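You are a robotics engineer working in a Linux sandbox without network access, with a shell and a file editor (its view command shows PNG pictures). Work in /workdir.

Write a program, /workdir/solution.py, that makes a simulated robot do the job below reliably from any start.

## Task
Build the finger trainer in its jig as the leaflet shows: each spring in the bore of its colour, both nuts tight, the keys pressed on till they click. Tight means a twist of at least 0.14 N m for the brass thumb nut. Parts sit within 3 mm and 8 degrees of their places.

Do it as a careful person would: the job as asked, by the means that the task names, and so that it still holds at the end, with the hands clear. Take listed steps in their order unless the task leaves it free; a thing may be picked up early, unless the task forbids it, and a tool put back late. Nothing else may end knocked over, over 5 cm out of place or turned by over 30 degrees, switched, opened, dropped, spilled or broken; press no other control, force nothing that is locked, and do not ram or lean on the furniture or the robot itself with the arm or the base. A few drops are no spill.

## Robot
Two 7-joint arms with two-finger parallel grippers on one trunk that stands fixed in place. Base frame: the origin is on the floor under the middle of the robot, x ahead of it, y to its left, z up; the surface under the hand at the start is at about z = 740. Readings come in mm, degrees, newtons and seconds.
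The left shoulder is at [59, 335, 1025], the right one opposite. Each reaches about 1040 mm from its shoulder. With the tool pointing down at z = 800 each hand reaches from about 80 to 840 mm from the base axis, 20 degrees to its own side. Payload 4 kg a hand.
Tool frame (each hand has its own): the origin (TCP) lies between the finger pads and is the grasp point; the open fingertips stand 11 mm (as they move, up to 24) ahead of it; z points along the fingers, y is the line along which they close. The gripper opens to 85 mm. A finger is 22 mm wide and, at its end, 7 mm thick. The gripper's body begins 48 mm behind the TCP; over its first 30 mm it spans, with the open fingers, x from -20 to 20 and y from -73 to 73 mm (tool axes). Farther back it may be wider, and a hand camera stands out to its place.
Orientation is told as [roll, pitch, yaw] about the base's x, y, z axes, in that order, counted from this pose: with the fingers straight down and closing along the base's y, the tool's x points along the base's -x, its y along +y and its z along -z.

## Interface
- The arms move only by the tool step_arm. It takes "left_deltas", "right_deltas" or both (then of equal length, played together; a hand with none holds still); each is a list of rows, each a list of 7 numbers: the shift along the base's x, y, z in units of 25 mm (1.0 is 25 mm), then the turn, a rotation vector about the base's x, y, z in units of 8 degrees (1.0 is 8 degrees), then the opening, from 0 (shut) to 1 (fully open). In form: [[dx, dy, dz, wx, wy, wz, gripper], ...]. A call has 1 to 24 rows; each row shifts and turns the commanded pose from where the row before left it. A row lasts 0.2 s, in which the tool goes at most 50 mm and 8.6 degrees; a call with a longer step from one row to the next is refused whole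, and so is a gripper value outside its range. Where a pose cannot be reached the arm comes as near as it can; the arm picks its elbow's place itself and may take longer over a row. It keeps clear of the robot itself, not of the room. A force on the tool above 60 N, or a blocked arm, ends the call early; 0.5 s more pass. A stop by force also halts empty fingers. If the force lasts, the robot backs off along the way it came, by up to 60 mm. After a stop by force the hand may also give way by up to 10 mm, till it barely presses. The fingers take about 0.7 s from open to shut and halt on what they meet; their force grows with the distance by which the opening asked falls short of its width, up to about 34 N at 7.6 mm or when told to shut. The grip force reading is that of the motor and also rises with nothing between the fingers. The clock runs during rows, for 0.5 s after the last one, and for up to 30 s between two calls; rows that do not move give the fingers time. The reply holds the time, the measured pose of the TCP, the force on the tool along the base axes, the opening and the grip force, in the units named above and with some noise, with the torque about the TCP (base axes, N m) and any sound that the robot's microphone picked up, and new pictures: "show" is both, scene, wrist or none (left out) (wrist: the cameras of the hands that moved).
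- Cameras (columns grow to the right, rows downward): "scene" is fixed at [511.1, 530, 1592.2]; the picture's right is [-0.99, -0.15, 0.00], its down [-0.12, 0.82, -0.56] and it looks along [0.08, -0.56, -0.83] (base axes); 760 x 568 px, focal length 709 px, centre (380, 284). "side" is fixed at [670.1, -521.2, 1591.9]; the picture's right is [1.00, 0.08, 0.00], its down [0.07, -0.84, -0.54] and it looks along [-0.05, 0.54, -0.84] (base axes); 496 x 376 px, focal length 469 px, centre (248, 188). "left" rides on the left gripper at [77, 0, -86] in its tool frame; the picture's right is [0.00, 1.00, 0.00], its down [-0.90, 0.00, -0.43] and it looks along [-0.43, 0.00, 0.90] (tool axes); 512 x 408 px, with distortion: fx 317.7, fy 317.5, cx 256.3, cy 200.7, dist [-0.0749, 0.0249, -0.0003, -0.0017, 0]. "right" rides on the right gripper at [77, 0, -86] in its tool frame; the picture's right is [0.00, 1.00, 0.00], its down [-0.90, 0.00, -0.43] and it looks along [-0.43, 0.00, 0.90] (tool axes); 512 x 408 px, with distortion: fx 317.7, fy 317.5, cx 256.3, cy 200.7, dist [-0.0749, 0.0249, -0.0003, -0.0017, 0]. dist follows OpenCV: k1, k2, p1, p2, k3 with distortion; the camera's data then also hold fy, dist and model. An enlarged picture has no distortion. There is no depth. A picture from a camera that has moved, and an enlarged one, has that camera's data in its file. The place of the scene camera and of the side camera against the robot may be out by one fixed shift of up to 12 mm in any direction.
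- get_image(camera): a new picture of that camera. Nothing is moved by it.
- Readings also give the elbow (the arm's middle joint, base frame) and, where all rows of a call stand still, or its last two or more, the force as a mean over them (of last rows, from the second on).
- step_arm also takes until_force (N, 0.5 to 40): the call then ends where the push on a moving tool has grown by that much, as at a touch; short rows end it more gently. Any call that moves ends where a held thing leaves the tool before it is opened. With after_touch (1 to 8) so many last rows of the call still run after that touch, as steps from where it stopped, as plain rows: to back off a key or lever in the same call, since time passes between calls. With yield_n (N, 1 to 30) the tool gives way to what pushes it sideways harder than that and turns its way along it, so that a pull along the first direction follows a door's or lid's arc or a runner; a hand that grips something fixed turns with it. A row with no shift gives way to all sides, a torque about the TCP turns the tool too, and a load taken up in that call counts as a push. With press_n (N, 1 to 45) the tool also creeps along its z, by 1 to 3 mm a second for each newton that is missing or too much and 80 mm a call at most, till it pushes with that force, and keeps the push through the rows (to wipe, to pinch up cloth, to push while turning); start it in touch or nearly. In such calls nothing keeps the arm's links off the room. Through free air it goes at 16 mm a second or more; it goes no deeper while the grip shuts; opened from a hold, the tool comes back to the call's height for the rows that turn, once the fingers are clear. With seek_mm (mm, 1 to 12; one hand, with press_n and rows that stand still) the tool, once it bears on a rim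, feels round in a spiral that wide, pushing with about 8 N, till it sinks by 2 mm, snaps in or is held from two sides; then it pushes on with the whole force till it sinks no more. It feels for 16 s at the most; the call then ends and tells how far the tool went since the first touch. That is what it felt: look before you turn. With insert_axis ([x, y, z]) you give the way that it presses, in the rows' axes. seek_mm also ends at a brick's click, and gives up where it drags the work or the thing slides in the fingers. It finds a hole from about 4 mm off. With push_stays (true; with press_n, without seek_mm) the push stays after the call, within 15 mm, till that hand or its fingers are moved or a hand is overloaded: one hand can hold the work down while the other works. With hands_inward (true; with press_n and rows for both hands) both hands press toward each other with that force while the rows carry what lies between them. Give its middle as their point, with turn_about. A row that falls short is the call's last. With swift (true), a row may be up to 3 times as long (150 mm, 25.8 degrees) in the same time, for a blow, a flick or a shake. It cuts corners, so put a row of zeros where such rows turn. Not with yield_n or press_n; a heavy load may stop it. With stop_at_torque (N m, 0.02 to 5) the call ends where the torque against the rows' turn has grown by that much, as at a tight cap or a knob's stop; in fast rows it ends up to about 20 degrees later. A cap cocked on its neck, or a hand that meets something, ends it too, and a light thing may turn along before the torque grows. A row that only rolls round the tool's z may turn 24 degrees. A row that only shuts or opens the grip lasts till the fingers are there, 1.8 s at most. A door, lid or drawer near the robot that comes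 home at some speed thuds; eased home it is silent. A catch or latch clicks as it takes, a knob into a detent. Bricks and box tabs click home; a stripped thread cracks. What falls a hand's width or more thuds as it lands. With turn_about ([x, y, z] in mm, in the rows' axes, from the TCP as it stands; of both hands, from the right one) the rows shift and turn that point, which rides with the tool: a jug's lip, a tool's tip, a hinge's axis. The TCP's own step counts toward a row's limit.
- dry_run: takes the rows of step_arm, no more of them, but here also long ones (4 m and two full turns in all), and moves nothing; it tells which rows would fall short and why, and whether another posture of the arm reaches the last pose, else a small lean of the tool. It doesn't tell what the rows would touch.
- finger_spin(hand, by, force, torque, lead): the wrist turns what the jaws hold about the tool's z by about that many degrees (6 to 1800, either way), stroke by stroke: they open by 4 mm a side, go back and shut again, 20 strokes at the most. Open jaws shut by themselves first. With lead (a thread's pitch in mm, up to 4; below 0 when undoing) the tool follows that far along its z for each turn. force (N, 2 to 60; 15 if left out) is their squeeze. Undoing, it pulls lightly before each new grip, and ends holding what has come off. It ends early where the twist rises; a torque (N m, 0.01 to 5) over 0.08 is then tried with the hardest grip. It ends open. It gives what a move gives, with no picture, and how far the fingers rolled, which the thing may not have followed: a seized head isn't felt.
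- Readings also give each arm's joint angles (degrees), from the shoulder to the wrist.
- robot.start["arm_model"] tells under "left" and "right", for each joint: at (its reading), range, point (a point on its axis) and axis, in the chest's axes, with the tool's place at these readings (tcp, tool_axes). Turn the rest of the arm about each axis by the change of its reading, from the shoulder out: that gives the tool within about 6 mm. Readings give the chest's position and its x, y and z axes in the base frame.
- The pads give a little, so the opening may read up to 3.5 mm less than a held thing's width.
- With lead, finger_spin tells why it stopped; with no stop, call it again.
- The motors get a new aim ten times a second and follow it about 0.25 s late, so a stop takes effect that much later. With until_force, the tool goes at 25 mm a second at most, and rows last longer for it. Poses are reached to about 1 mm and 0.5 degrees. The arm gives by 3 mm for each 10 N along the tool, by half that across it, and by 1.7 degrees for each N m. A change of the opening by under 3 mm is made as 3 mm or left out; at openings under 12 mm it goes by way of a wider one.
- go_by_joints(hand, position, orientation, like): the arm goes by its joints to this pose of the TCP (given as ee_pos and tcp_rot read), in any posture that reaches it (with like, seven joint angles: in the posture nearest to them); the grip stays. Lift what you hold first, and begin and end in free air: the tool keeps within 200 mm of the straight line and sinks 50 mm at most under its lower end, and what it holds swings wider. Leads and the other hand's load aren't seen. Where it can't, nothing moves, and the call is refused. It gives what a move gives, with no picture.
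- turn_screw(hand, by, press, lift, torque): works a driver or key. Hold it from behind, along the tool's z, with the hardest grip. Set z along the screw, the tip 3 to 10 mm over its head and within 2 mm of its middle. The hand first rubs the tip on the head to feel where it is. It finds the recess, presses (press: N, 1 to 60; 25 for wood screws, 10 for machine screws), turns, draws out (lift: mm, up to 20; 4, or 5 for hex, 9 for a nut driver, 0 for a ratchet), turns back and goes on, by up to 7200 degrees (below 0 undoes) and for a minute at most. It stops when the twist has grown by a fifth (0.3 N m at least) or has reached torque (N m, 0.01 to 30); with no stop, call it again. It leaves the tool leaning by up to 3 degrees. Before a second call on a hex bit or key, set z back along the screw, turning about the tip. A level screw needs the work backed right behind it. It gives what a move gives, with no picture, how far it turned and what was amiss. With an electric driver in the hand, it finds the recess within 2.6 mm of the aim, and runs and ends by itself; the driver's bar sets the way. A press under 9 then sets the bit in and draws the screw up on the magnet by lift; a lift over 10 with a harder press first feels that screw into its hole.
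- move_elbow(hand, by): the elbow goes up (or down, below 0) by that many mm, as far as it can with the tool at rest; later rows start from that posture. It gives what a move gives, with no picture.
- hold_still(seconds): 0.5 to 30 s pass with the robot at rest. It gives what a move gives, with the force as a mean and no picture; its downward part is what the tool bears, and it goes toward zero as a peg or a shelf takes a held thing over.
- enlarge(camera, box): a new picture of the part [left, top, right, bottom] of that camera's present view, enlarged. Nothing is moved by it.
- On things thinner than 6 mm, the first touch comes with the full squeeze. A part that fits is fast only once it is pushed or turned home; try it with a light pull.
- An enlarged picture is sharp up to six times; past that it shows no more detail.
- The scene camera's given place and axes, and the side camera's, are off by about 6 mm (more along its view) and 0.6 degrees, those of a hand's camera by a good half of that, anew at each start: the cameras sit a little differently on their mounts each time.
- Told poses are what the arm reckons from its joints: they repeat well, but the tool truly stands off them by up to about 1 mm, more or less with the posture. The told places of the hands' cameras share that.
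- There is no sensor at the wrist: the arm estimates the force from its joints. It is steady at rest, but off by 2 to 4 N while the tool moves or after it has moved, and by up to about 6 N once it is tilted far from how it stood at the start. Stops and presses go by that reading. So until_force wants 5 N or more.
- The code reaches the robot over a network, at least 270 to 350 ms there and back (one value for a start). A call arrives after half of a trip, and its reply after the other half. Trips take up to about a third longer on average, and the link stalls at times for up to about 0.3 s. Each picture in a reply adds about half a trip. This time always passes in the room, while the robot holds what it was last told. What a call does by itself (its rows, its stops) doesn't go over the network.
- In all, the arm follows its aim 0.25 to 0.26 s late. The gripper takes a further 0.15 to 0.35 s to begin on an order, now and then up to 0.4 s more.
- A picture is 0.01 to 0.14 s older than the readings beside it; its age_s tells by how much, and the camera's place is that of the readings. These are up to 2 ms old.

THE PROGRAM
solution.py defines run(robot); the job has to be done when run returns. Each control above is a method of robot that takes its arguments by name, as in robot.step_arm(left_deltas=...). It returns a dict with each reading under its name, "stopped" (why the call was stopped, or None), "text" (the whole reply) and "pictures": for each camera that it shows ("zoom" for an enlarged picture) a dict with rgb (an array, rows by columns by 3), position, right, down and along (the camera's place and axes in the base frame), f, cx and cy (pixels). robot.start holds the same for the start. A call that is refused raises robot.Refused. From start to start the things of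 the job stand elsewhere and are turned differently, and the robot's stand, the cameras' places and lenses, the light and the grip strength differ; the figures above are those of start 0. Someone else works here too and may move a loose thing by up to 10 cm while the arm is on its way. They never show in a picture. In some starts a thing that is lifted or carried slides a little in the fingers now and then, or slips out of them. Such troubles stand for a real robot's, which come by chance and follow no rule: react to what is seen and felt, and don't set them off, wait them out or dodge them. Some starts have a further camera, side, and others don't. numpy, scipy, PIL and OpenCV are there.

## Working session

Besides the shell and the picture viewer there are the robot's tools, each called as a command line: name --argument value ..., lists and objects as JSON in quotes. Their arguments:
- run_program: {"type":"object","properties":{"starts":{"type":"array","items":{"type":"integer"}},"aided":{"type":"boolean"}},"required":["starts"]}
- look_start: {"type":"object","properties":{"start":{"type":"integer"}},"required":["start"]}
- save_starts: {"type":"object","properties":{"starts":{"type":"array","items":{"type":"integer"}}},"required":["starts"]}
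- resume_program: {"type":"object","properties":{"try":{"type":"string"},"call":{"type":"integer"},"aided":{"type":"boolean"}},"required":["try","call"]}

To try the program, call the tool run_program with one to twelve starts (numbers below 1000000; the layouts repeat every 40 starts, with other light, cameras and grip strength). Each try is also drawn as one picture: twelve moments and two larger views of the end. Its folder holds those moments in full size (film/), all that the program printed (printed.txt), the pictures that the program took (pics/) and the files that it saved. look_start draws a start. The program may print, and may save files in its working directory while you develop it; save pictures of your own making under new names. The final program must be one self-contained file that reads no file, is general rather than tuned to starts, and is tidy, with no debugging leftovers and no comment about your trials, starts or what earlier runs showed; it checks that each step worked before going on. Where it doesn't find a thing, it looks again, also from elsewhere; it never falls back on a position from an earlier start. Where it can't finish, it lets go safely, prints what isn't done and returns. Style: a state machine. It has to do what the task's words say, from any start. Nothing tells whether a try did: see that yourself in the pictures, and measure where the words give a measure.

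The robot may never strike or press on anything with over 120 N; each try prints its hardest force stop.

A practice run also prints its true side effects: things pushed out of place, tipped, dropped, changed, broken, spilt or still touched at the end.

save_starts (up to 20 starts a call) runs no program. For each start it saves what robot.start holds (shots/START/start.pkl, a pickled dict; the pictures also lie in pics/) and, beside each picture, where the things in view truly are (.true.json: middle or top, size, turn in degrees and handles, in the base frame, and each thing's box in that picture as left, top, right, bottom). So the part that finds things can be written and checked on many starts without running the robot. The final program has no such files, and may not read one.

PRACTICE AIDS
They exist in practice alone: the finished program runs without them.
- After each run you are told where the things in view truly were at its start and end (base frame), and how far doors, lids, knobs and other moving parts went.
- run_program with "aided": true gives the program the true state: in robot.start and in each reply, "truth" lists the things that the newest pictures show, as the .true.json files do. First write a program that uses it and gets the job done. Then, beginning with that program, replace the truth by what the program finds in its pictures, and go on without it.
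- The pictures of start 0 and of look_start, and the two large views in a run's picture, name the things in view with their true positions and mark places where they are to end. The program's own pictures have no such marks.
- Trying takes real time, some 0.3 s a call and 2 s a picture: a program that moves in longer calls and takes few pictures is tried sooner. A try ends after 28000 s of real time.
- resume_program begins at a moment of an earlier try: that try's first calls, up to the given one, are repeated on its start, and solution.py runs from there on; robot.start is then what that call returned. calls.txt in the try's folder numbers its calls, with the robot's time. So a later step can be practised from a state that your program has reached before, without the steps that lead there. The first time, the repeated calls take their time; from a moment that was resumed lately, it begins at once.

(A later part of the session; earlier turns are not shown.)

View /workdir/runs/052_start1045/film.png

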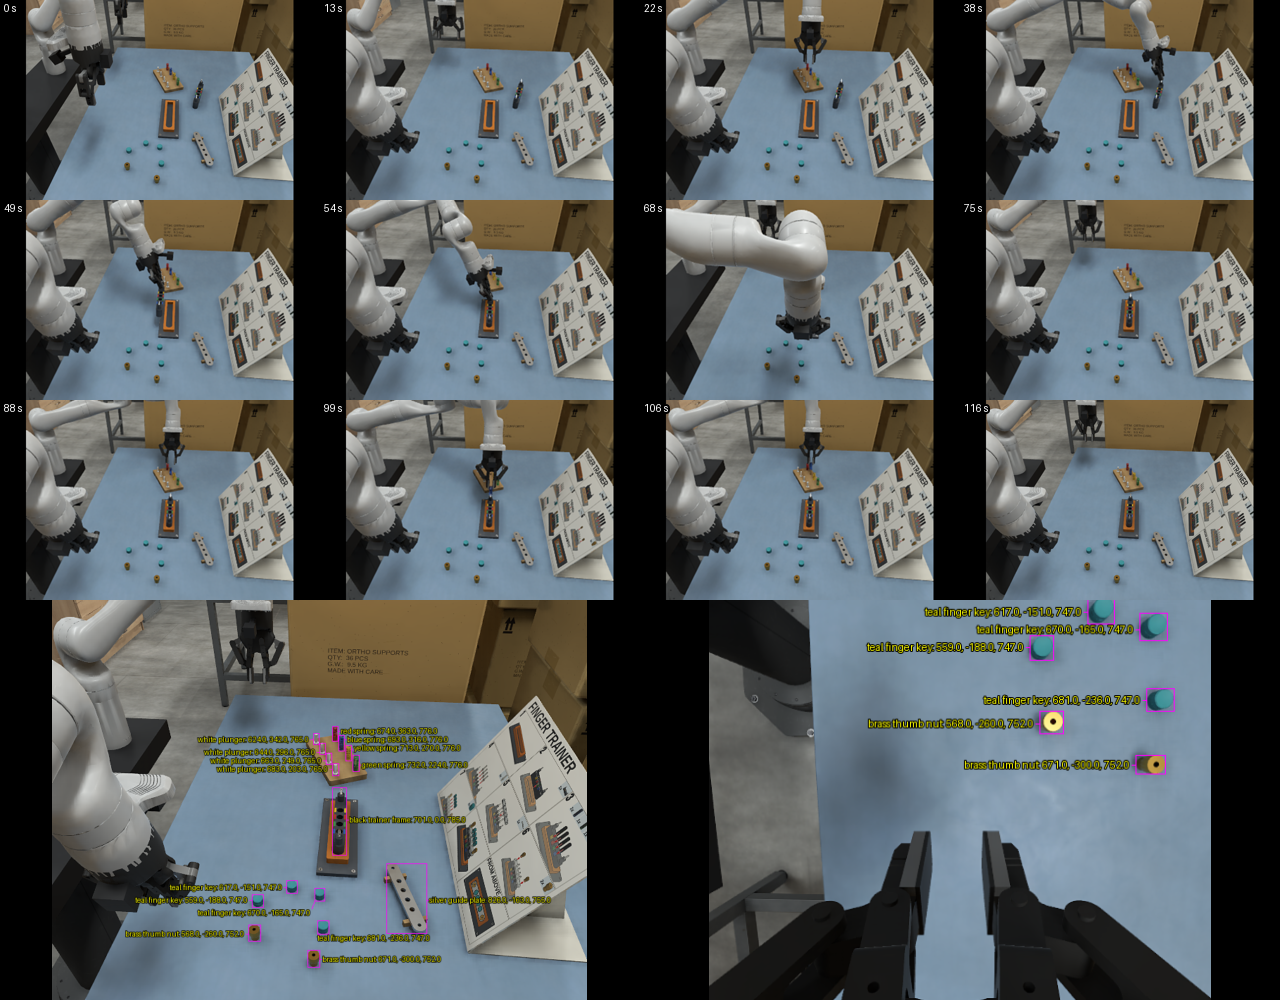

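```bash
cd /workdir; wc -l src/*.py; cat src/c_arm.py
```

```text
   149 src/a_geometry.py
   258 src/b_vision.py
   278 src/c_arm.py
   228 src/d_shapes.py
   483 src/e_parts.py
   243 src/f_planning.py
   544 src/g_job.py
   118 src/z_dev.py
  2301 total


# ----------------------------------------------------------------------------
# An arm with its gripper and its camera
# ----------------------------------------------------------------------------

FULL_OPENING = 85.0
WRIST_TO_TCP = 309.5
EASY_REACH, FULL_REACH = 714.0, 726.0
WIDEST_WRIST = 570.0        # keeps the forearm over the table, and off what stands beside it
WORK_PITCH, EASY_PITCHES, STEEP_PITCHES = -18.0, (-39.0, 9.0), (-61.0, 38.0)
STILL = np.zeros(6)


def finger_outline(opening):
    """The edges of both pads as their camera sees them, in the tool's axes."""
    half, tip, x = opening / 2, fingertip_reach(opening), PAD_HALF_WIDTH
    root, corner = tip - PAD_LENGTH, tip - 3.5
    edges = []
    for side in (1, -1):
        face, rubber, back = (side * (half + depth) for depth in (0.05, PAD_RUBBER, PAD_THICKNESS))
        edges += [line((x, back, tip - 5), (x, back, root + 2), 14),
                  line((x, rubber, tip - 5), (x, rubber, root + 2), 10),
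                  line((-x, face, tip - 6), (-x, face, root + 2), 14),
                  line((-5, face, tip), (5, face, tip), 6),
                  line((x, rubber, corner), (x, back - side, corner), 7),
                  line((x, rubber + side, root), (x, back - side, root), 5)]
    return lambda eye: edges


@cache
def hand_points(opening):
    """Points on the skin of the fingers, the gripper's body and the camera, in the tool's axes."""
    half, tip = opening / 2, fingertip_reach(opening)
    points = []
    for back in (0, 5, 12, 20, 30, 40, 50, 60, 72, 84, 96):
        outer = min(half + 7 + 0.46 * max(back - 4, 0), 73)
        thick = PAD_HALF_WIDTH if back < 40 else 20
        points += [(x * thick, side * y, tip - back) for x in (-1, -0.5, 0, 0.5, 1) for side in (1, -1)
                   for y in (half, (half + outer) / 2, outer)]
    points += [point for z in (-92, -120, -150) for point in arc((0, 0, z), 43, 16)[:, 0]]
    return np.concatenate([points, corners(CAMERA_MOUNT, 15, 15, 0, -30)])


class Arm:
    def __init__(self, rig, name):
        self.rig, self.name = rig, name
        self.side = 1 if name == "left" else -1
        self.lens, self.mat = rig.robot.start["pictures"][name], None
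        self.offset = np.zeros(3)       # from the told TCP to the one that goes with the pictures
        self.mount = self.told_mount = inverse(self.tool) @ told_camera(self.lens)
        self.asked_opening = min(FULL_OPENING, self.read("grip_width"))
        model = rig.robot.start["arm_model"][name]
        self.shoulder = np.array(model["point"][1]) + rig.robot.start["chest position"]
        self.first_joints = self.read("joint angles")
        self.aim, self.free_moves = self.tool, 0

    # Readings

    def read(self, what):
        value = self.rig.readings[f"{self.name}_{what}"]
        return np.array(value, float) if isinstance(value, (list, tuple)) else value

    @property
    def tool(self):
        axes = Rotation.from_euler("xyz", self.read("tcp_rot"), degrees=True).as_matrix()
        return pose(self.read("ee_pos") + self.offset, axes @ FINGERS_DOWN)

    @property
    def opening(self):
        return self.read("grip_width")

    # Reach

    def to_wrist(self, tool):
        return apply(tool, [0, 0, -WRIST_TO_TCP]) - self.shoulder

    def stretch(self, tool):
        return norm(self.to_wrist(tool))

    def overhang(self, tool):
        """How much too far to the side the wrist stands at that pose."""
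        return max(self.side * (self.to_wrist(tool) + self.shoulder)[1] - WIDEST_WRIST, 0.0)

    def twist(self, tool):
        """About how far the last joint stands from its middle at that pose."""
        return wrap(attitude_angles(tool[:3, :3])[0] - heading(self.to_wrist(tool)) - 180)

    def can_lean(self, tool):
        """The tool can lean far only with its camera toward the other arm."""
        yaw, pitch, roll = attitude_angles(tool[:3, :3])
        low, high = STEEP_PITCHES if abs(wrap(yaw - 90 * self.side)) < 25 else EASY_PITCHES
        return low < pitch < high and abs(roll) < 50

    def reaches(self, tool):
        return (self.stretch(tool) < FULL_REACH and abs(self.twist(tool)) < 152 and self.can_lean(tool)
                and self.overhang(tool) == 0)

    def drawn_in(self, tool, reach=EASY_REACH):
        """The pose, shifted level toward the shoulder as far as the reach demands."""
        tool = shifted(tool, -Y * self.side * self.overhang(tool))
        wrist = self.to_wrist(tool)
        excess = norm(wrist[:2]) - np.sqrt(max(reach ** 2 - wrist[2] ** 2, 0))
        return shifted(tool, -unit(wrist * [1, 1, 0]) * max(excess, 0))

    # Motion

    def play(self, steps, loaded=False, **options):
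        """Plays steps (a shift and a turn vector each); tells why it was stopped, or None.

        loaded says that the tool bears on something, and so stays behind its aim.
        """
        for first in range(0, len(steps), 24):
            batch = steps[first:first + 24]
            rows = [[*map(float, step / [25, 25, 25, 8, 8, 8]), self.asked_opening / FULL_OPENING] for step in batch]
            stopped = self.rig.call("step_arm", **{f"{self.name}_deltas": rows}, **options)
            for step in batch:
                self.aim = stepped(self.aim, step)
            if "show" in options:
                self.agree_with_camera()
            if stopped or not loaded:
                self.follow_aim(afresh=bool(stopped) or "press_n" in options)
            if stopped:
                return stopped
        return None

    def agree_with_camera(self):
        """Takes up the small gap between the told places of the tool and of its camera."""
        told = told_camera(self.rig.readings["pictures"][self.name]) @ inverse(self.told_mount)
        gap = place_of(told) - place_of(self.tool)
        self.offset, self.aim = self.offset + gap, shifted(self.aim, gap)

    def follow_aim(self, afresh):
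        """Keeps track of the commanded pose, round which the readings scatter."""
        gap = step_between(self.aim, self.tool)
        self.free_moves = 0 if afresh or abs(gap).max() > 2 else self.free_moves + 1
        self.aim = stepped(self.aim, gap / min(self.free_moves + 1, 5))

    def steps_to(self, poses, speed):
        steps, here, start = [], self.aim, attitude_angles(self.aim[:3, :3])
        wound = self.side * (160 - self.read("joint angles")[6])
        start[0] = wound + wrap(start[0] - wound)
        for goal in poses:
            end = attitude_angles(goal[:3, :3])
            end[0] = heading(self.to_wrist(goal)) + self.side * 180 + self.twist(goal)
            origin, way = place_of(here), place_of(goal) - place_of(here)
            count = int(np.ceil(max(norm(way) / (speed * 0.2), np.abs(end - start).sum() / 8.0, 1)))
            for share in np.arange(1, count + 1) / count:
                then = pose(origin + share * way, attitude(*(start + share * (end - start))))
                then = self.drawn_in(then, FULL_REACH + 2)
                step = step_between(here, then)
                rows = 1 + int(norm(step[:3]) / 45)
                steps += [step / rows] * rows
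                here = then
            start = end
        return steps

    def go(self, *poses, speed=170.0, rest=0, **options):
        """Goes in straight lines through the poses, at a speed in mm a second."""
        return self.play(self.steps_to(poses, speed) + [STILL] * rest, **options)

    def shift(self, by, speed=60.0, rest=0, **options):
        count = int(np.ceil(max(norm(by) / (speed * 0.2), 1)))
        return self.play([np.r_[by, 0, 0, 0] / count] * count + [STILL] * rest, **options)

    def travel(self, goal, height, **options):
        """Goes up to a height, across with the tool leaning little, and down to the goal."""
        ways = []
        for end in (self.aim, goal):
            over = shifted(end, Z * max(height - end[2, 3], 0))
            yaw, pitch, roll = attitude_angles(end[:3, :3])
            way = [over] if end[2, 3] < height - 1 else []
            if not EASY_PITCHES[0] < pitch < EASY_PITCHES[1]:
                way.append(pose(place_of(over), attitude(yaw, np.clip(pitch, *EASY_PITCHES), roll)))
            ways.append([self.drawn_in(tool) for tool in way])
        return self.go(*ways[0], *ways[1][::-1], goal, rest=1, **options)

    @property
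    def wrist_flipped(self):
        joints = self.read("joint angles")
        return abs(joints[4]) > 100 or joints[5] < 0

    def unflip(self, goal):
        """Goes by the joints to a pose in free air, in the posture that the arm had at first."""
        self.rig.call("go_by_joints", hand=self.name, position=place_of(goal).tolist(),
                      orientation=tool_angles(goal).tolist(), like=self.first_joints.tolist())
        self.follow_aim(afresh=True)

    def miss(self, goal):
        """How far the fingertips are from where a pose would have them."""
        tip = Z * fingertip_reach(self.opening)
        return apply(self.tool, tip) - apply(goal, tip)

    def settle(self, goal, speed=70.0, within=0.35):
        """Goes to a pose, and corrects till the fingertips are close to it in the level."""
        stopped = self.go(goal, speed=speed, rest=1)
        for _ in range(3):
            miss = self.miss(goal)
            if stopped or norm(miss[:2]) < within:
                break
            stopped = self.play([np.r_[-0.7 * miss, 0, 0, 0]])
        return stopped

    def grip(self, opening):
        self.asked_opening = float(np.clip(opening, 0, FULL_OPENING))
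        return self.play([STILL])

    def spin(self, degrees, lead, force, torque):
        """Turns what is between the jaws, stroke by stroke; tells why it stopped, or None."""
        stopped = self.rig.call("finger_spin", hand=self.name, by=degrees, lead=lead, force=force, torque=torque)
        self.asked_opening = self.opening
        self.follow_aim(afresh=True)
        return stopped

    # Camera

    def over(self, place, way, lean=np.eye(3)):
        """The tool's pose that has the camera that way off a place; far to the side, it looks outward."""
        axes = lean @ attitude(90 * self.side, WORK_PITCH)
        tool = pose(way - axes @ place_of(self.mount), axes)
        swing = np.degrees(self.overhang(shifted(tool, place)) / (way[2] + 200))
        return self.drawn_in(pose(place, turn(X, swing * self.side)) @ tool)

    def view(self, picture):
        return View(picture, self.mount, self.opening, self.mat, self.told_mount)

    def look(self):
        """A whole picture; it has to show mostly the mat, which sets the colours."""
        view = self.view(self.rig.robot.get_image(camera=self.name)["pictures"][self.name])
        view.mat = self.mat = view.mat_colour()
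        return view

    def look_at(self, points, margin=0.0):
        """An enlarged picture that holds the points, with a margin in mm."""
        seen = apply(inverse(self.tool @ self.mount), np.reshape(points, (-1, 3)))
        depth = np.maximum(seen[:, 2:], 20.0)
        pixels = self.lens["f"] * seen[:, :2] / depth + [self.lens["cx"], self.lens["cy"]]
        rim = self.lens["f"] * margin / depth
        low, high = (pixels - rim).min(0), (pixels + rim).max(0)
        half = np.clip(((high - low) / CAMERA_SIZE).max(), 1 / 6, 0.98) * CAMERA_SIZE / 2
        middle = np.clip((low + high) / 2, half, CAMERA_SIZE - half)
        box = [int(round(edge)) for edge in np.r_[middle - half, middle + half]]
        return self.view(self.rig.robot.enlarge(camera=self.name, box=box)["pictures"]["zoom"])

    def calibrate(self):
        """Finds how the camera sits on its mount from the fingers; tells if that worked."""
        views = []
        for opening, sides in ((FULL_OPENING, [(1,), (-1,)]), (22.0, [(1, -1)])):
            self.grip(opening)
            tip = fingertip_reach(opening)
            for shown in sides:
                pads = list(product((-PAD_HALF_WIDTH, PAD_HALF_WIDTH), np.multiply(shown, opening / 2 + 4),
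                                    (tip, tip - 34)))
                views.append(self.look_at(apply(self.tool, pads), 9))
        sightings = [(view, finger_outline(view.opening)) for view in views]
        for view in views:
            view.camera, view.screens = self.told_mount, []
        grid = pose_grid(np.eye(4), self.told_mount, (0, 10, 0.5), (1, 10, 0.5), (2, 15, 2.5))
        fingers, quality = fit_outline(sightings, best_match(*sightings[-1], np.eye(4), grid),
                                       [5, 5, 5, 0.5, 0.5, 0.5], self.told_mount, (1.5, 1.2, 0.8, 0.5, 0.4, 0.3))
        self.mount = inverse(fingers) @ self.told_mount
        return quality > 0.75


class Rig:
    """The robot with its newest readings."""

    def __init__(self, robot):
        self.robot = robot
        self.readings = robot.start
        self.clicked = False
        self.arms = self.left, self.right = Arm(self, "left"), Arm(self, "right")

    def call(self, control, **arguments):
        self.readings = getattr(self.robot, control)(**arguments)
        sounds = [row for row in self.readings["text"].splitlines() if row.startswith("heard")]
        self.clicked |= any("snap" in sound or "click" in sound for sound in sounds)
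        return self.readings["stopped"]
```

```bash
cd /workdir; cat src/g_job.py
```

```text
# ----------------------------------------------------------------------------
# The state machine
# ----------------------------------------------------------------------------

PARKING = (480.0, 340.0, 950.0)
LOOKOUTS_Y, OUTER_LOOKOUTS_Y = (30, 200, 370, -30, -200, -370), (510, -510)
LOOKOUT_ROUNDS = ((690, 330), (570, 300), (740, 260))     # x of the camera, and its height over the table
OVERVIEW_HEIGHT, TRAVEL_HEIGHT = 290.0, 150.0
NEAR_SIDE = ((520, 150), (520, 0))      # the stretch of table on which fallen parts are stood up
THREAD_PITCH, NUT_TORQUE, PROOF_TORQUE = 0.8, 0.19, 0.26
PINCHED_PRESS, HARDEST_PRESS = 20.0, 46.0
PUSH_PITCH = -3.0               # just enough for the reach; more would cock the key


class State(Enum):
    PREPARE = "prepare"
    NEXT_STEP = "next_step"
    SEARCH = "search"
    FIND = "find"
    SURVEY = "survey"
    PICK = "pick"
    SLIDE = "slide"
    SET_DOWN = "set_down"
    AIM = "aim"
    INSERT = "insert"
    PRESS = "press"
    RELEASE = "release"
    CHECK = "check"
    LOST = "lost"
    TIGHTEN = "tighten"
    PUSH = "push"
    MEASURE = "measure"
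    GIVE_UP = "give_up"
    FINISH = "finish"
    DONE = "done"


MOST_VISITS = {State.FIND: 70, State.PICK: 16, State.SLIDE: 5, State.AIM: 12, State.CHECK: 12, State.TIGHTEN: 4,
               State.PUSH: 3, State.MEASURE: 6}


class Job:
    """Each state is a method that does its share of the work and names the next state."""

    def __init__(self, robot):
        self.rig, self.table = Rig(robot), Table()
        self.arm = self.rig.left
        self.to_do = list(STEPS)
        self.trouble = ""
        self.lookout_visits = Counter()
        self.lead = self.overview = self.planner = self.plan = self.target = None
        self.begin_step()

    def run(self, state=State.PREPARE):
        while state is not State.DONE:
            self.visits[state] += 1
            if self.visits[state] > MOST_VISITS.get(state, np.inf):
                state = self.fail(f"too many tries to {state.value}")
            try:
                state = getattr(self, state.value)()
            except self.rig.robot.Refused as refusal:
                state = State.DONE if state is State.FINISH else (
                    State.FINISH if state is State.GIVE_UP else self.fail(f"a move was refused: {refusal}"))

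    # What the states share

    @property
    def step(self):
        return self.to_do[0]

    @property
    def wanted(self):
        return JIG if self.table.jig is None else self.step.kind

    @property
    def holding(self):
        width = self.plan.grip.width
        return self.arm.asked_opening < width - 2 < self.arm.opening < width + 3

    def begin_step(self):
        self.visits, self.failed_grasps, self.plan = Counter(), [], None
        self.hunch = place_of(self.arm.tool if self.table.jig is None else self.table.jig)
        self.begin_search(0)

    def begin_search(self, round_number):
        self.search_round = round_number
        self.lookouts = [*LOOKOUTS_Y, *OUTER_LOOKOUTS_Y * (round_number > 0)]

    def fail(self, trouble):
        self.trouble = trouble
        return State.GIVE_UP

    def travel(self, goal, **options):
        return self.arm.travel(goal, self.table.height + TRAVEL_HEIGHT, **options)

    def hover(self, goal):
        """Travels to a pose from which something is to be measured finely."""
        return self.travel(goal, show="wrist")

    def carry_toward(self, goal):
        """Carries the held part low over the table, where it can't fall far, as long as that way is free."""
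        arm = self.arm
        load = np.concatenate([hand_points(self.plan.grip.width), self.step.kind.box(self.plan.hold)])
        tallest = max(TRAY_HEIGHT, *(step.kind.raised + step.kind.size[2] for step in self.to_do))
        low = shifted(arm.aim, Z * max(self.table.height + tallest + 12 - apply(arm.aim, load)[:, 2].min(), 0))
        way = [shifted(low, share * (place_of(goal) - place_of(low)) * [1, 1, 0]) for share in np.linspace(0, 1, 30)]
        free = list(takewhile(lambda tool: self.planner.clearance(apply(tool, load)).min() > 35, way))
        if len(free) > 1 and low[2, 3] < goal[2, 3] - 20:
            arm.go(low, free[-1])

    def park(self):
        arm = self.arm
        aside = pose(np.multiply(PARKING, [1, arm.side, 1]), attitude(90 * arm.side, WORK_PITCH))
        self.travel(aside)
        if arm.wrist_flipped:
            arm.unflip(aside)

    def use(self, arm):
        if arm is not self.arm:
            self.park()
            self.arm = arm

    def use_arm_for(self, y, leeway):
        if y * self.arm.side < -leeway:
            self.use(self.rig.left if y > 0 else self.rig.right)

    def look_over(self, place, height=OVERVIEW_HEIGHT):
        """Takes a whole picture from above a place, and notes what it shows."""
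        if self.arm.wrist_flipped:
            self.park()
        self.travel(self.arm.over([*place[:2], self.table.height], height * (Z + 0.12 * self.arm.side * Y)))
        view = self.arm.look()
        self.table.note(view, [JIG] if self.wanted is JIG else {step.kind for step in self.to_do})
        return view

    def find_from_above(self, guess):
        """Where the step's part stands on the trainer; None if it doesn't show."""
        self.use_arm_for(guess[1, 3], 0)
        self.hover(self.arm.over(place_of(guess), Z * 220))
        where, quality = locate(self.arm.look_at(self.step.kind.box(guess), 6), self.step.seat.fitted, guess, 3)
        return where if quality > 0.5 else None

    def come_down_on(self, part, height, opening, pitch=0.0):
        """Brings the fingers down till their tips are at a height over a part's foot."""
        arm = self.arm
        goal = pose(place_of(part) + Z * height, attitude(90 * arm.side, pitch)) @ pose(-Z * fingertip_reach(opening))
        arm.asked_opening = opening
        self.travel(shifted(goal, Z * 25))
        arm.settle(shifted(goal, Z * 15))
        return arm.go(goal, speed=25, until_force=8) or arm.settle(goal)

    def press_home(self, hardest):
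        """Pushes down, a little at a time and in line, till it clicks; then takes the load off."""
        arm, start = self.arm, self.arm.tool
        while not self.rig.clicked and arm.read("contact_force")[2] < hardest and arm.miss(start)[2] > -9:
            if arm.shift(-0.7 * arm.miss(start) * [1, 1, 0] - 4 * Z, speed=12, loaded=True):
                break
        if self.rig.clicked:
            arm.shift(-2 * Z, speed=12, loaded=True)
        arm.go(shifted(start, Z * arm.miss(start)[2]), speed=30)

    def on_frame(self, x, height):
        return self.table.work @ pose([x, 0, height])

    def tool_at(self, height):
        """The tool's pose that has the held part's foot at this height, in line with its seat."""
        return self.target @ pose(Z * height, turn(Z, self.plan.flip)) @ inverse(self.plan.hold)

    def held_height(self):
        return (inverse(self.target) @ self.arm.tool @ self.plan.hold)[2, 3]

    def standoffs(self):
        """Poses over the seat from which it shows beside the held part, the best first."""
        arm, seat, entry = self.arm, self.step.seat, self.tool_at(self.step.seat.entry)
        base = self.on_frame(self.step.x, seat.base_height)
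        tools = [arm.drawn_in(shifted(entry, Z * STANDOFF_HEIGHT - away * unit(entry[:3, 0] * [1, 1, 0]) - inward * X),
                              FULL_REACH - 4) for away, inward in seat.standoffs]

        def share_hidden(tool):
            eye = place_of(tool @ arm.mount)
            points = apply(base, np.concatenate(seat.base(apply(inverse(base), eye)))[:, 0])
            screens = [self.step.kind.screen(tool @ self.plan.hold), *finger_boxes(tool, self.plan.grip.width)]
            return np.any([hidden_by(eye, points, *box) for box in screens], 0).mean()

        shares = [share_hidden(tool) for tool in tools]
        return [tools[k] for k in np.argsort(np.maximum(shares, min(shares) + 0.12), kind="stable")]

    def standoff(self, state):
        """A new one of the standoffs for each visit to a state."""
        standoffs = self.standoffs()
        return standoffs[max(self.visits[state] - 1, 0) % len(standoffs)]

    def measure_hold(self):
        """Looks at the part in the fingers; tells if it showed."""
        arm, plan = self.arm, self.plan
        hold = hold_seen(arm.look_at(self.step.kind.box(arm.tool @ plan.hold), 8), self.step, plan.waist, plan.hold)
        plan.hold = plan.hold if hold is None else hold
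        return hold is not None

    def find_base(self, reach=3.0):
        """Looks for what the step's part goes on; gives the seat's pose, or None if it doesn't show."""
        seat = self.step.seat
        guess = self.on_frame(self.step.x, seat.base_height)
        view = self.arm.look_at(corners(guess, *seat.base_size, 0.7 * seat.base_size[2]), 5)
        if self.holding:
            view.screens.append(self.step.kind.screen(view.tool @ self.plan.hold))
        base, quality = locate(view, seat.base, guess, reach, 1.5 * self.step.kind.long)
        return base @ pose(-Z * seat.base_height) if quality > 0.5 else None

    def put_at(self, place):
        """Sets the held part down at a place and lets go; tells if it was still held there."""
        arm, plan = self.arm, self.plan
        self.travel(shifted(place @ inverse(plan.hold), Z * HOVER))
        if self.holding:
            known = plan.rest is not None or self.measure_hold()
            down = place @ inverse(plan.hold)
            arm.go(shifted(down, Z * (6 if known else 20)))
            arm.go(shifted(down, -Z * (3 if known else 12)), speed=12, until_force=6)
        held = self.holding
        arm.grip(plan.grip.width + 14)
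        arm.shift(Z * HOVER)
        return held

    def look_for_it_at(self, place):
        """Makes a lead of the place at which the part has been left."""
        self.hunch = apply(place, self.step.kind.middle) * [1, 1, 0] + Z * self.table.height
        self.table.false_leads.clear()
        self.table.leads.append(Lead(self.step.kind, pose(self.hunch), True))
        return State.FIND

    def grasp_failed(self):
        """Notes the grasp, so that another is tried; after two, the part may not be standing as it should."""
        self.failed_grasps.append(self.plan.grasp)
        if len(self.failed_grasps) > 1:
            self.table.upset.add(self.step.kind)
        return State.FIND

    def try_anew(self):
        """Aims again; but every third time the part is set down, to be looked at and taken afresh."""
        if self.visits[State.AIM] % 3:
            return State.AIM
        self.table.upset.add(self.step.kind)
        return State.SET_DOWN

    # The states

    def prepare(self):
        """Brings both hands to their sides and finds how their cameras sit."""
        for self.arm in (self.rig.right, self.rig.left):
            self.park()
            for _ in range(3):
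                if self.arm.calibrate():
                    break
                self.arm.shift([50, 0, 0], rest=1)
            else:
                return self.fail(f"the {self.arm.name} camera doesn't show its fingers")
        self.begin_step()
        self.hunch[1] = 1.0
        return State.SEARCH

    def next_step(self):
        step = self.to_do.pop(0)
        if not step.tighten:
            self.table.built.append((step.kind, self.on_frame(step.x, step.seat.height)))
        self.begin_step()
        if not self.to_do:
            return State.FINISH
        return State.TIGHTEN if self.step.tighten else State.FIND

    def search(self):
        """Looks down from the next lookout; when all have been tried, begins anew from others."""
        if not self.lookouts:
            if self.search_round + 1 == len(LOOKOUT_ROUNDS):
                return self.fail(f"no {self.wanted.name} is to be seen that can be taken")
            if self.wanted is JIG or self.search_round == 0:
                self.table.doubt(self.wanted)
            self.begin_search(self.search_round + 1)
        y = min(self.lookouts, key=lambda y: abs(y - self.hunch[1]) + 300 * self.lookout_visits[y]
                + 200 * (y * self.arm.side < 0))
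        self.lookouts.remove(y)
        self.lookout_visits[y] += 1
        self.use_arm_for(y, 0)
        x, height = LOOKOUT_ROUNDS[self.search_round]
        self.look_over([x, y], height)
        return State.FIND

    def find(self):
        """Follows up the nearest lead, and chooses a grip if it is the part."""
        kind, table = self.wanted, self.table
        lead = table.nearest_lead(kind, self.hunch, unlikely_too=not self.lookouts)
        if lead is None:
            self.visits[State.FIND] -= 1
            return State.SEARCH
        self.hunch = place_of(lead.where)
        self.use_arm_for(self.hunch[1], 20)
        table.leads.remove(lead)
        view = self.look_over(self.hunch)
        seen = table.nearest_lead(kind, self.hunch, unlikely_too=True)
        if seen is None or not near(seen, kind, lead.where, 30):
            if self.search_round == 0 or not lead.likely or kind is JIG:
                table.rule_out(lead)
                return State.FIND
            seen = lead
        self.lead, self.overview = seen, view
        if kind in table.upset:
            return State.SURVEY
        where = identify(self.arm.look_at(kind.box(seen.where), 10), kind, table.guesses(view, seen), 7)
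        if where is None and seen.likely and kind is not JIG:
            return State.SURVEY
        if where is None:
            table.rule_out(seen)
            return State.FIND
        if kind is JIG:
            table.set_jig(where)
            table.note(view, {step.kind for step in self.to_do})
            self.begin_step()
            return State.FIND
        self.planner = Planner(table, [view], self.step, where)
        self.plan = self.planner.best_grip(self.rig.arms, self.arm, self.failed_grasps)
        return State.SURVEY if self.plan is None else State.PICK

    def survey(self):
        """Looks at a lead from three sides, for a part that may lie anyhow, and chooses how to take it."""
        arm, kind, table, lead = self.arm, self.step.kind, self.table, self.lead
        ground = pose([*lead.where[:2, 3], table.height], lead.where[:3, :3])
        on_trainer = box_distance(place_of(ground), table.jig, *TRAINER) < 15
        space = corners(ground, kind.size[0] + 25, 30 + 30 * (kind is FRAME), 95 if on_trainer else 45)
        views, close_views = [self.overview], [arm.look_at(space)]
        for lean in (turn(X, 20 * arm.side), turn(Y, -22)):
            self.travel(arm.over(place_of(ground), lean @ Z * 270, lean))
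            views.append(arm.look())
            close_views.append(arm.look_at(space))
        poses = [where for where in any_pose(close_views, kind, lead.where, table.height)
                 if not table.is_built(kind, where)]
        self.plan = None
        if poses and tilt_of(poses[0]) < 0.5:
            self.planner = Planner(table, views, self.step, poses[0])
            self.plan = self.planner.best_grip(self.rig.arms, arm, self.failed_grasps)
        if poses and self.plan is None:
            views += [self.look_over([x, y * arm.side], 330) for x, y in NEAR_SIDE]
            self.planner = Planner(table, views, self.step, poses[0])
            self.plan = self.planner.best_rescue(self.rig.arms, arm, self.failed_grasps)
            if self.plan is None and kind is PLATE and poses[0][2, 3] < table.height + 15:
                self.plan = self.planner.best_slide(self.rig.arms, arm, self.failed_grasps)
        if self.plan is None:
            table.rule_out(lead)
            return State.FIND
        return State.PICK if self.plan.slide is None else State.SLIDE

    def pick(self):
        """Looks again from close by, grips the part and lifts it."""
        plan, kind, grip = self.plan, self.step.kind, self.plan.grip
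        self.use(plan.arm)
        arm = self.arm
        arm.asked_opening = grip.opening
        self.hover(shifted(plan.grasp, Z * HOVER))
        view = arm.look_at(kind.box(plan.part), 7)
        if plan.rest is None:
            part = identify(view, kind, [plan.part], 4)
        else:
            part, quality = refit([view], kind, plan.part, [1.5, 1.5, 0.3, 0, 0, 2])
            part = part if quality > 0.5 else plan.part
        if part is None:
            return self.grasp_failed()
        plan.part = part
        arm.go(shifted(plan.grasp, Z * (HOVER - 6)), plan.grasp, speed=25, until_force=8)
        if norm(arm.miss(plan.grasp)) < 2.5:
            arm.grip(grip.squeeze)
        if not self.holding:
            arm.grip(grip.opening)
            arm.shift(Z * HOVER)
            return self.grasp_failed()
        hold = inverse(arm.tool) @ part
        plan.hold = shifted(hold, -Y * apply(hold, plan.waist)[1])
        self.table.clear(kind, part)
        arm.shift(Z * HOVER)
        if not self.holding:
            return State.LOST
        self.target = self.on_frame(self.step.x, 0)
        return State.SET_DOWN if plan.flip is None else State.AIM

    def slide(self):
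        """Sets the fingertips' corners in two holes of the plate, and slides it to where it can be gripped."""
        plan = self.plan
        self.use(plan.arm)
        arm = self.arm
        arm.asked_opening = plan.grip.opening
        self.travel(shifted(plan.grasp, Z * HOVER))
        arm.go(shifted(plan.grasp, Z * 6))
        arm.go(shifted(plan.grasp, -Z * 8), speed=12, until_force=6)
        arm.go(plan.slide @ arm.aim, speed=25, press_n=6, insert_axis=[0, 0, -1])
        arm.shift(Z * HOVER)
        return self.look_for_it_at(plan.slide @ plan.part)

    def set_down(self):
        """Puts the part on a free place in easy reach, to take it anew."""
        place = self.planner.free_place(self.plan)
        if place is None:
            place = self.plan.part
            self.failed_grasps.append(self.plan.grasp)
        return self.look_for_it_at(place) if self.put_at(place) else State.LOST

    def aim(self):
        """Carries the part to beside its seat, and measures both from there."""
        standoff = self.standoff(State.AIM)
        self.carry_toward(standoff)
        if self.holding:
            self.arm.travel(standoff, standoff[2, 3], show="wrist")
        if not self.holding:
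            return State.LOST
        target = self.find_base() if self.measure_hold() else None
        if target is None:
            return self.try_anew()
        self.target = target
        return State.INSERT

    def insert(self):
        """Lowers the part onto its seat, feeling for the way in if it catches."""
        arm, kind, seat = self.arm, self.step.kind, self.step.seat
        self.rig.clicked = False
        arm.go(self.tool_at(seat.entry + (25 if kind.long else 15)))
        if self.holding:
            arm.settle(self.tool_at(seat.entry + 3))
        if not self.holding:
            return State.LOST
        slack = min(2.5, 0.7 * (seat.entry - seat.height))
        if kind is NUT:
            arm.shift(-Z * (self.held_height() - seat.height + 2), speed=12)
        else:
            arm.shift(-Z * (self.held_height() - seat.height + 2), speed=15, until_force=7)
        if self.holding and self.held_height() > seat.height + slack:
            if kind is PLATE or self.held_height() > seat.entry - 2.5:
                arm.play([STILL] * 2, press_n=6, seek_mm=3, insert_axis=[0, 0, -1])
            if self.holding and seat.height + slack < self.held_height() < seat.entry - 2.5:
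                arm.shift(-Z * (self.held_height() - seat.height + 2), speed=15, until_force=10)
            if self.holding and norm(arm.miss(self.tool_at(0))[:2]) > 1.5:
                arm.go(self.tool_at(self.held_height()), speed=10)
        if not self.holding:
            return State.RELEASE
        if self.held_height() > max(seat.height + slack, (seat.entry + seat.height) / 2):
            arm.shift(Z * (seat.entry + 12 - self.held_height()), speed=30)
            return self.try_anew()
        return State.PRESS if kind is KEY else State.RELEASE

    def press(self):
        """Presses the key on while it is still in the fingers."""
        self.press_home(PINCHED_PRESS)
        return State.RELEASE

    def release(self):
        """Opens the fingers and draws back to where the seat shows."""
        arm, standoff = self.arm, self.standoffs()[0]
        arm.grip(self.step.grip.opening)
        clear = arm.drawn_in(shifted(arm.aim, Z * min(standoff[2, 3] - arm.aim[2, 3], 45)), FULL_REACH)
        arm.go(clear, standoff, speed=90, rest=1)
        return State.CHECK

    def check(self):
        """Sees whether the part is on its seat."""
        step, seat = self.step, self.step.seat
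        heights = (seat.height, KEY_HEIGHT) if step.kind is KEY else (seat.height,)
        view = self.arm.look_at(step.kind.box(self.target @ pose(Z * seat.height)), 7)
        for height in heights[::-1]:
            guess = self.target @ pose(Z * height)
            where, quality = locate(view, seat.fitted, guess, 2, 1.0 * step.kind.long)
            if quality > 0.68 and marks_shown(view, step.kind, where) > 0.3:
                if step.kind is FRAME:
                    self.table.work = where
                return State.MEASURE if step.kind is KEY else State.NEXT_STEP
        if self.visits[State.CHECK] % 3 == 0 or (step.kind is not PLATE and self.find_base() is not None):
            return State.LOST
        self.arm.go(shifted(self.standoff(State.CHECK), Z * 20), rest=1)
        return State.CHECK

    def lost(self):
        """The part has left the fingers: looks first at the place under the hand."""
        self.hunch = apply(self.arm.tool, Z * fingertip_reach(0)) * [1, 1, 0] + Z * self.table.height
        self.arm.grip(self.plan.grip.width + 10)
        self.table.doubt(self.step.kind)
        self.begin_search(0)
        self.look_over(self.hunch)
        return State.FIND

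    def tighten(self):
        """Spins the nut down with the wrist till the twist is reached."""
        nut = self.find_from_above(self.on_frame(self.step.x, (NUT_HEIGHT + NUT_SEAT.height) / 2))
        if nut is None:
            return State.TIGHTEN
        arm = self.arm
        stopped = self.come_down_on(nut, 14, NUT_GRIP.width + 10)
        for _ in range(5):
            stopped = stopped or arm.spin(1440, THREAD_PITCH, 15, NUT_TORQUE)
        tight = "rose to the torque" in (stopped or "")
        if tight:
            arm.spin(30, THREAD_PITCH, 30, PROOF_TORQUE)
        arm.shift(Z * 30)
        return State.MEASURE if tight else State.TIGHTEN

    def push(self):
        """Presses a key that isn't home from above, with the flat end of the shut fingers."""
        key = self.find_from_above(self.on_frame(self.step.x, KEY_SEAT.height))
        if key is not None:
            self.rig.clicked = False
            self.come_down_on(key, KEY.size[2] + 1, 0, PUSH_PITCH)
            self.press_home(HARDEST_PRESS)
            self.arm.shift(Z * 30)
        return State.MEASURE

    def measure(self):
        """Sees from the side whether the nut or the key is right down, against the plate."""
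        arm, step = self.arm, self.step
        height, slack = (KEY_HEIGHT, 2.5) if step.kind is KEY else (NUT_HEIGHT, 2.2)
        lean = 40 - 5 * self.visits[State.MEASURE]
        way = turn(Y, -lean) @ Z * 260 + Y * 15 * arm.side
        self.travel(arm.over(place_of(self.on_frame(0, POST_TOP)), way, turn(Y, 15 - lean)))
        frame, quality = locate(arm.look_at(corners(self.table.work, *TRAINER, 20), 2), built_outline,
                                self.table.work, 3, 1.5)
        guess = frame @ pose([step.x, 0, height])
        rise = rise_seen(arm.look_at(step.kind.box(guess), 12), step.seat.fitted, guess)
        seen = quality > 0.5 and rise is not None and rise > -4
        if seen and rise < slack:
            return State.NEXT_STEP
        if not seen and self.visits[State.MEASURE] % 2:
            return State.MEASURE
        return State.PUSH if step.kind is KEY else State.TIGHTEN

    def give_up(self):
        """Sets down what is held, and tells what is left."""
        print(f"Stopped: {self.trouble}. Not done:", "; ".join(step.text for step in self.to_do))
        if self.plan is not None and self.holding:
            self.put_at(self.plan.part)
        return State.FINISH

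    def finish(self):
        self.park()
        if not self.to_do:
            print("The finger trainer is built.")
        return State.DONE


def run(robot):
    Job(robot).run()
```

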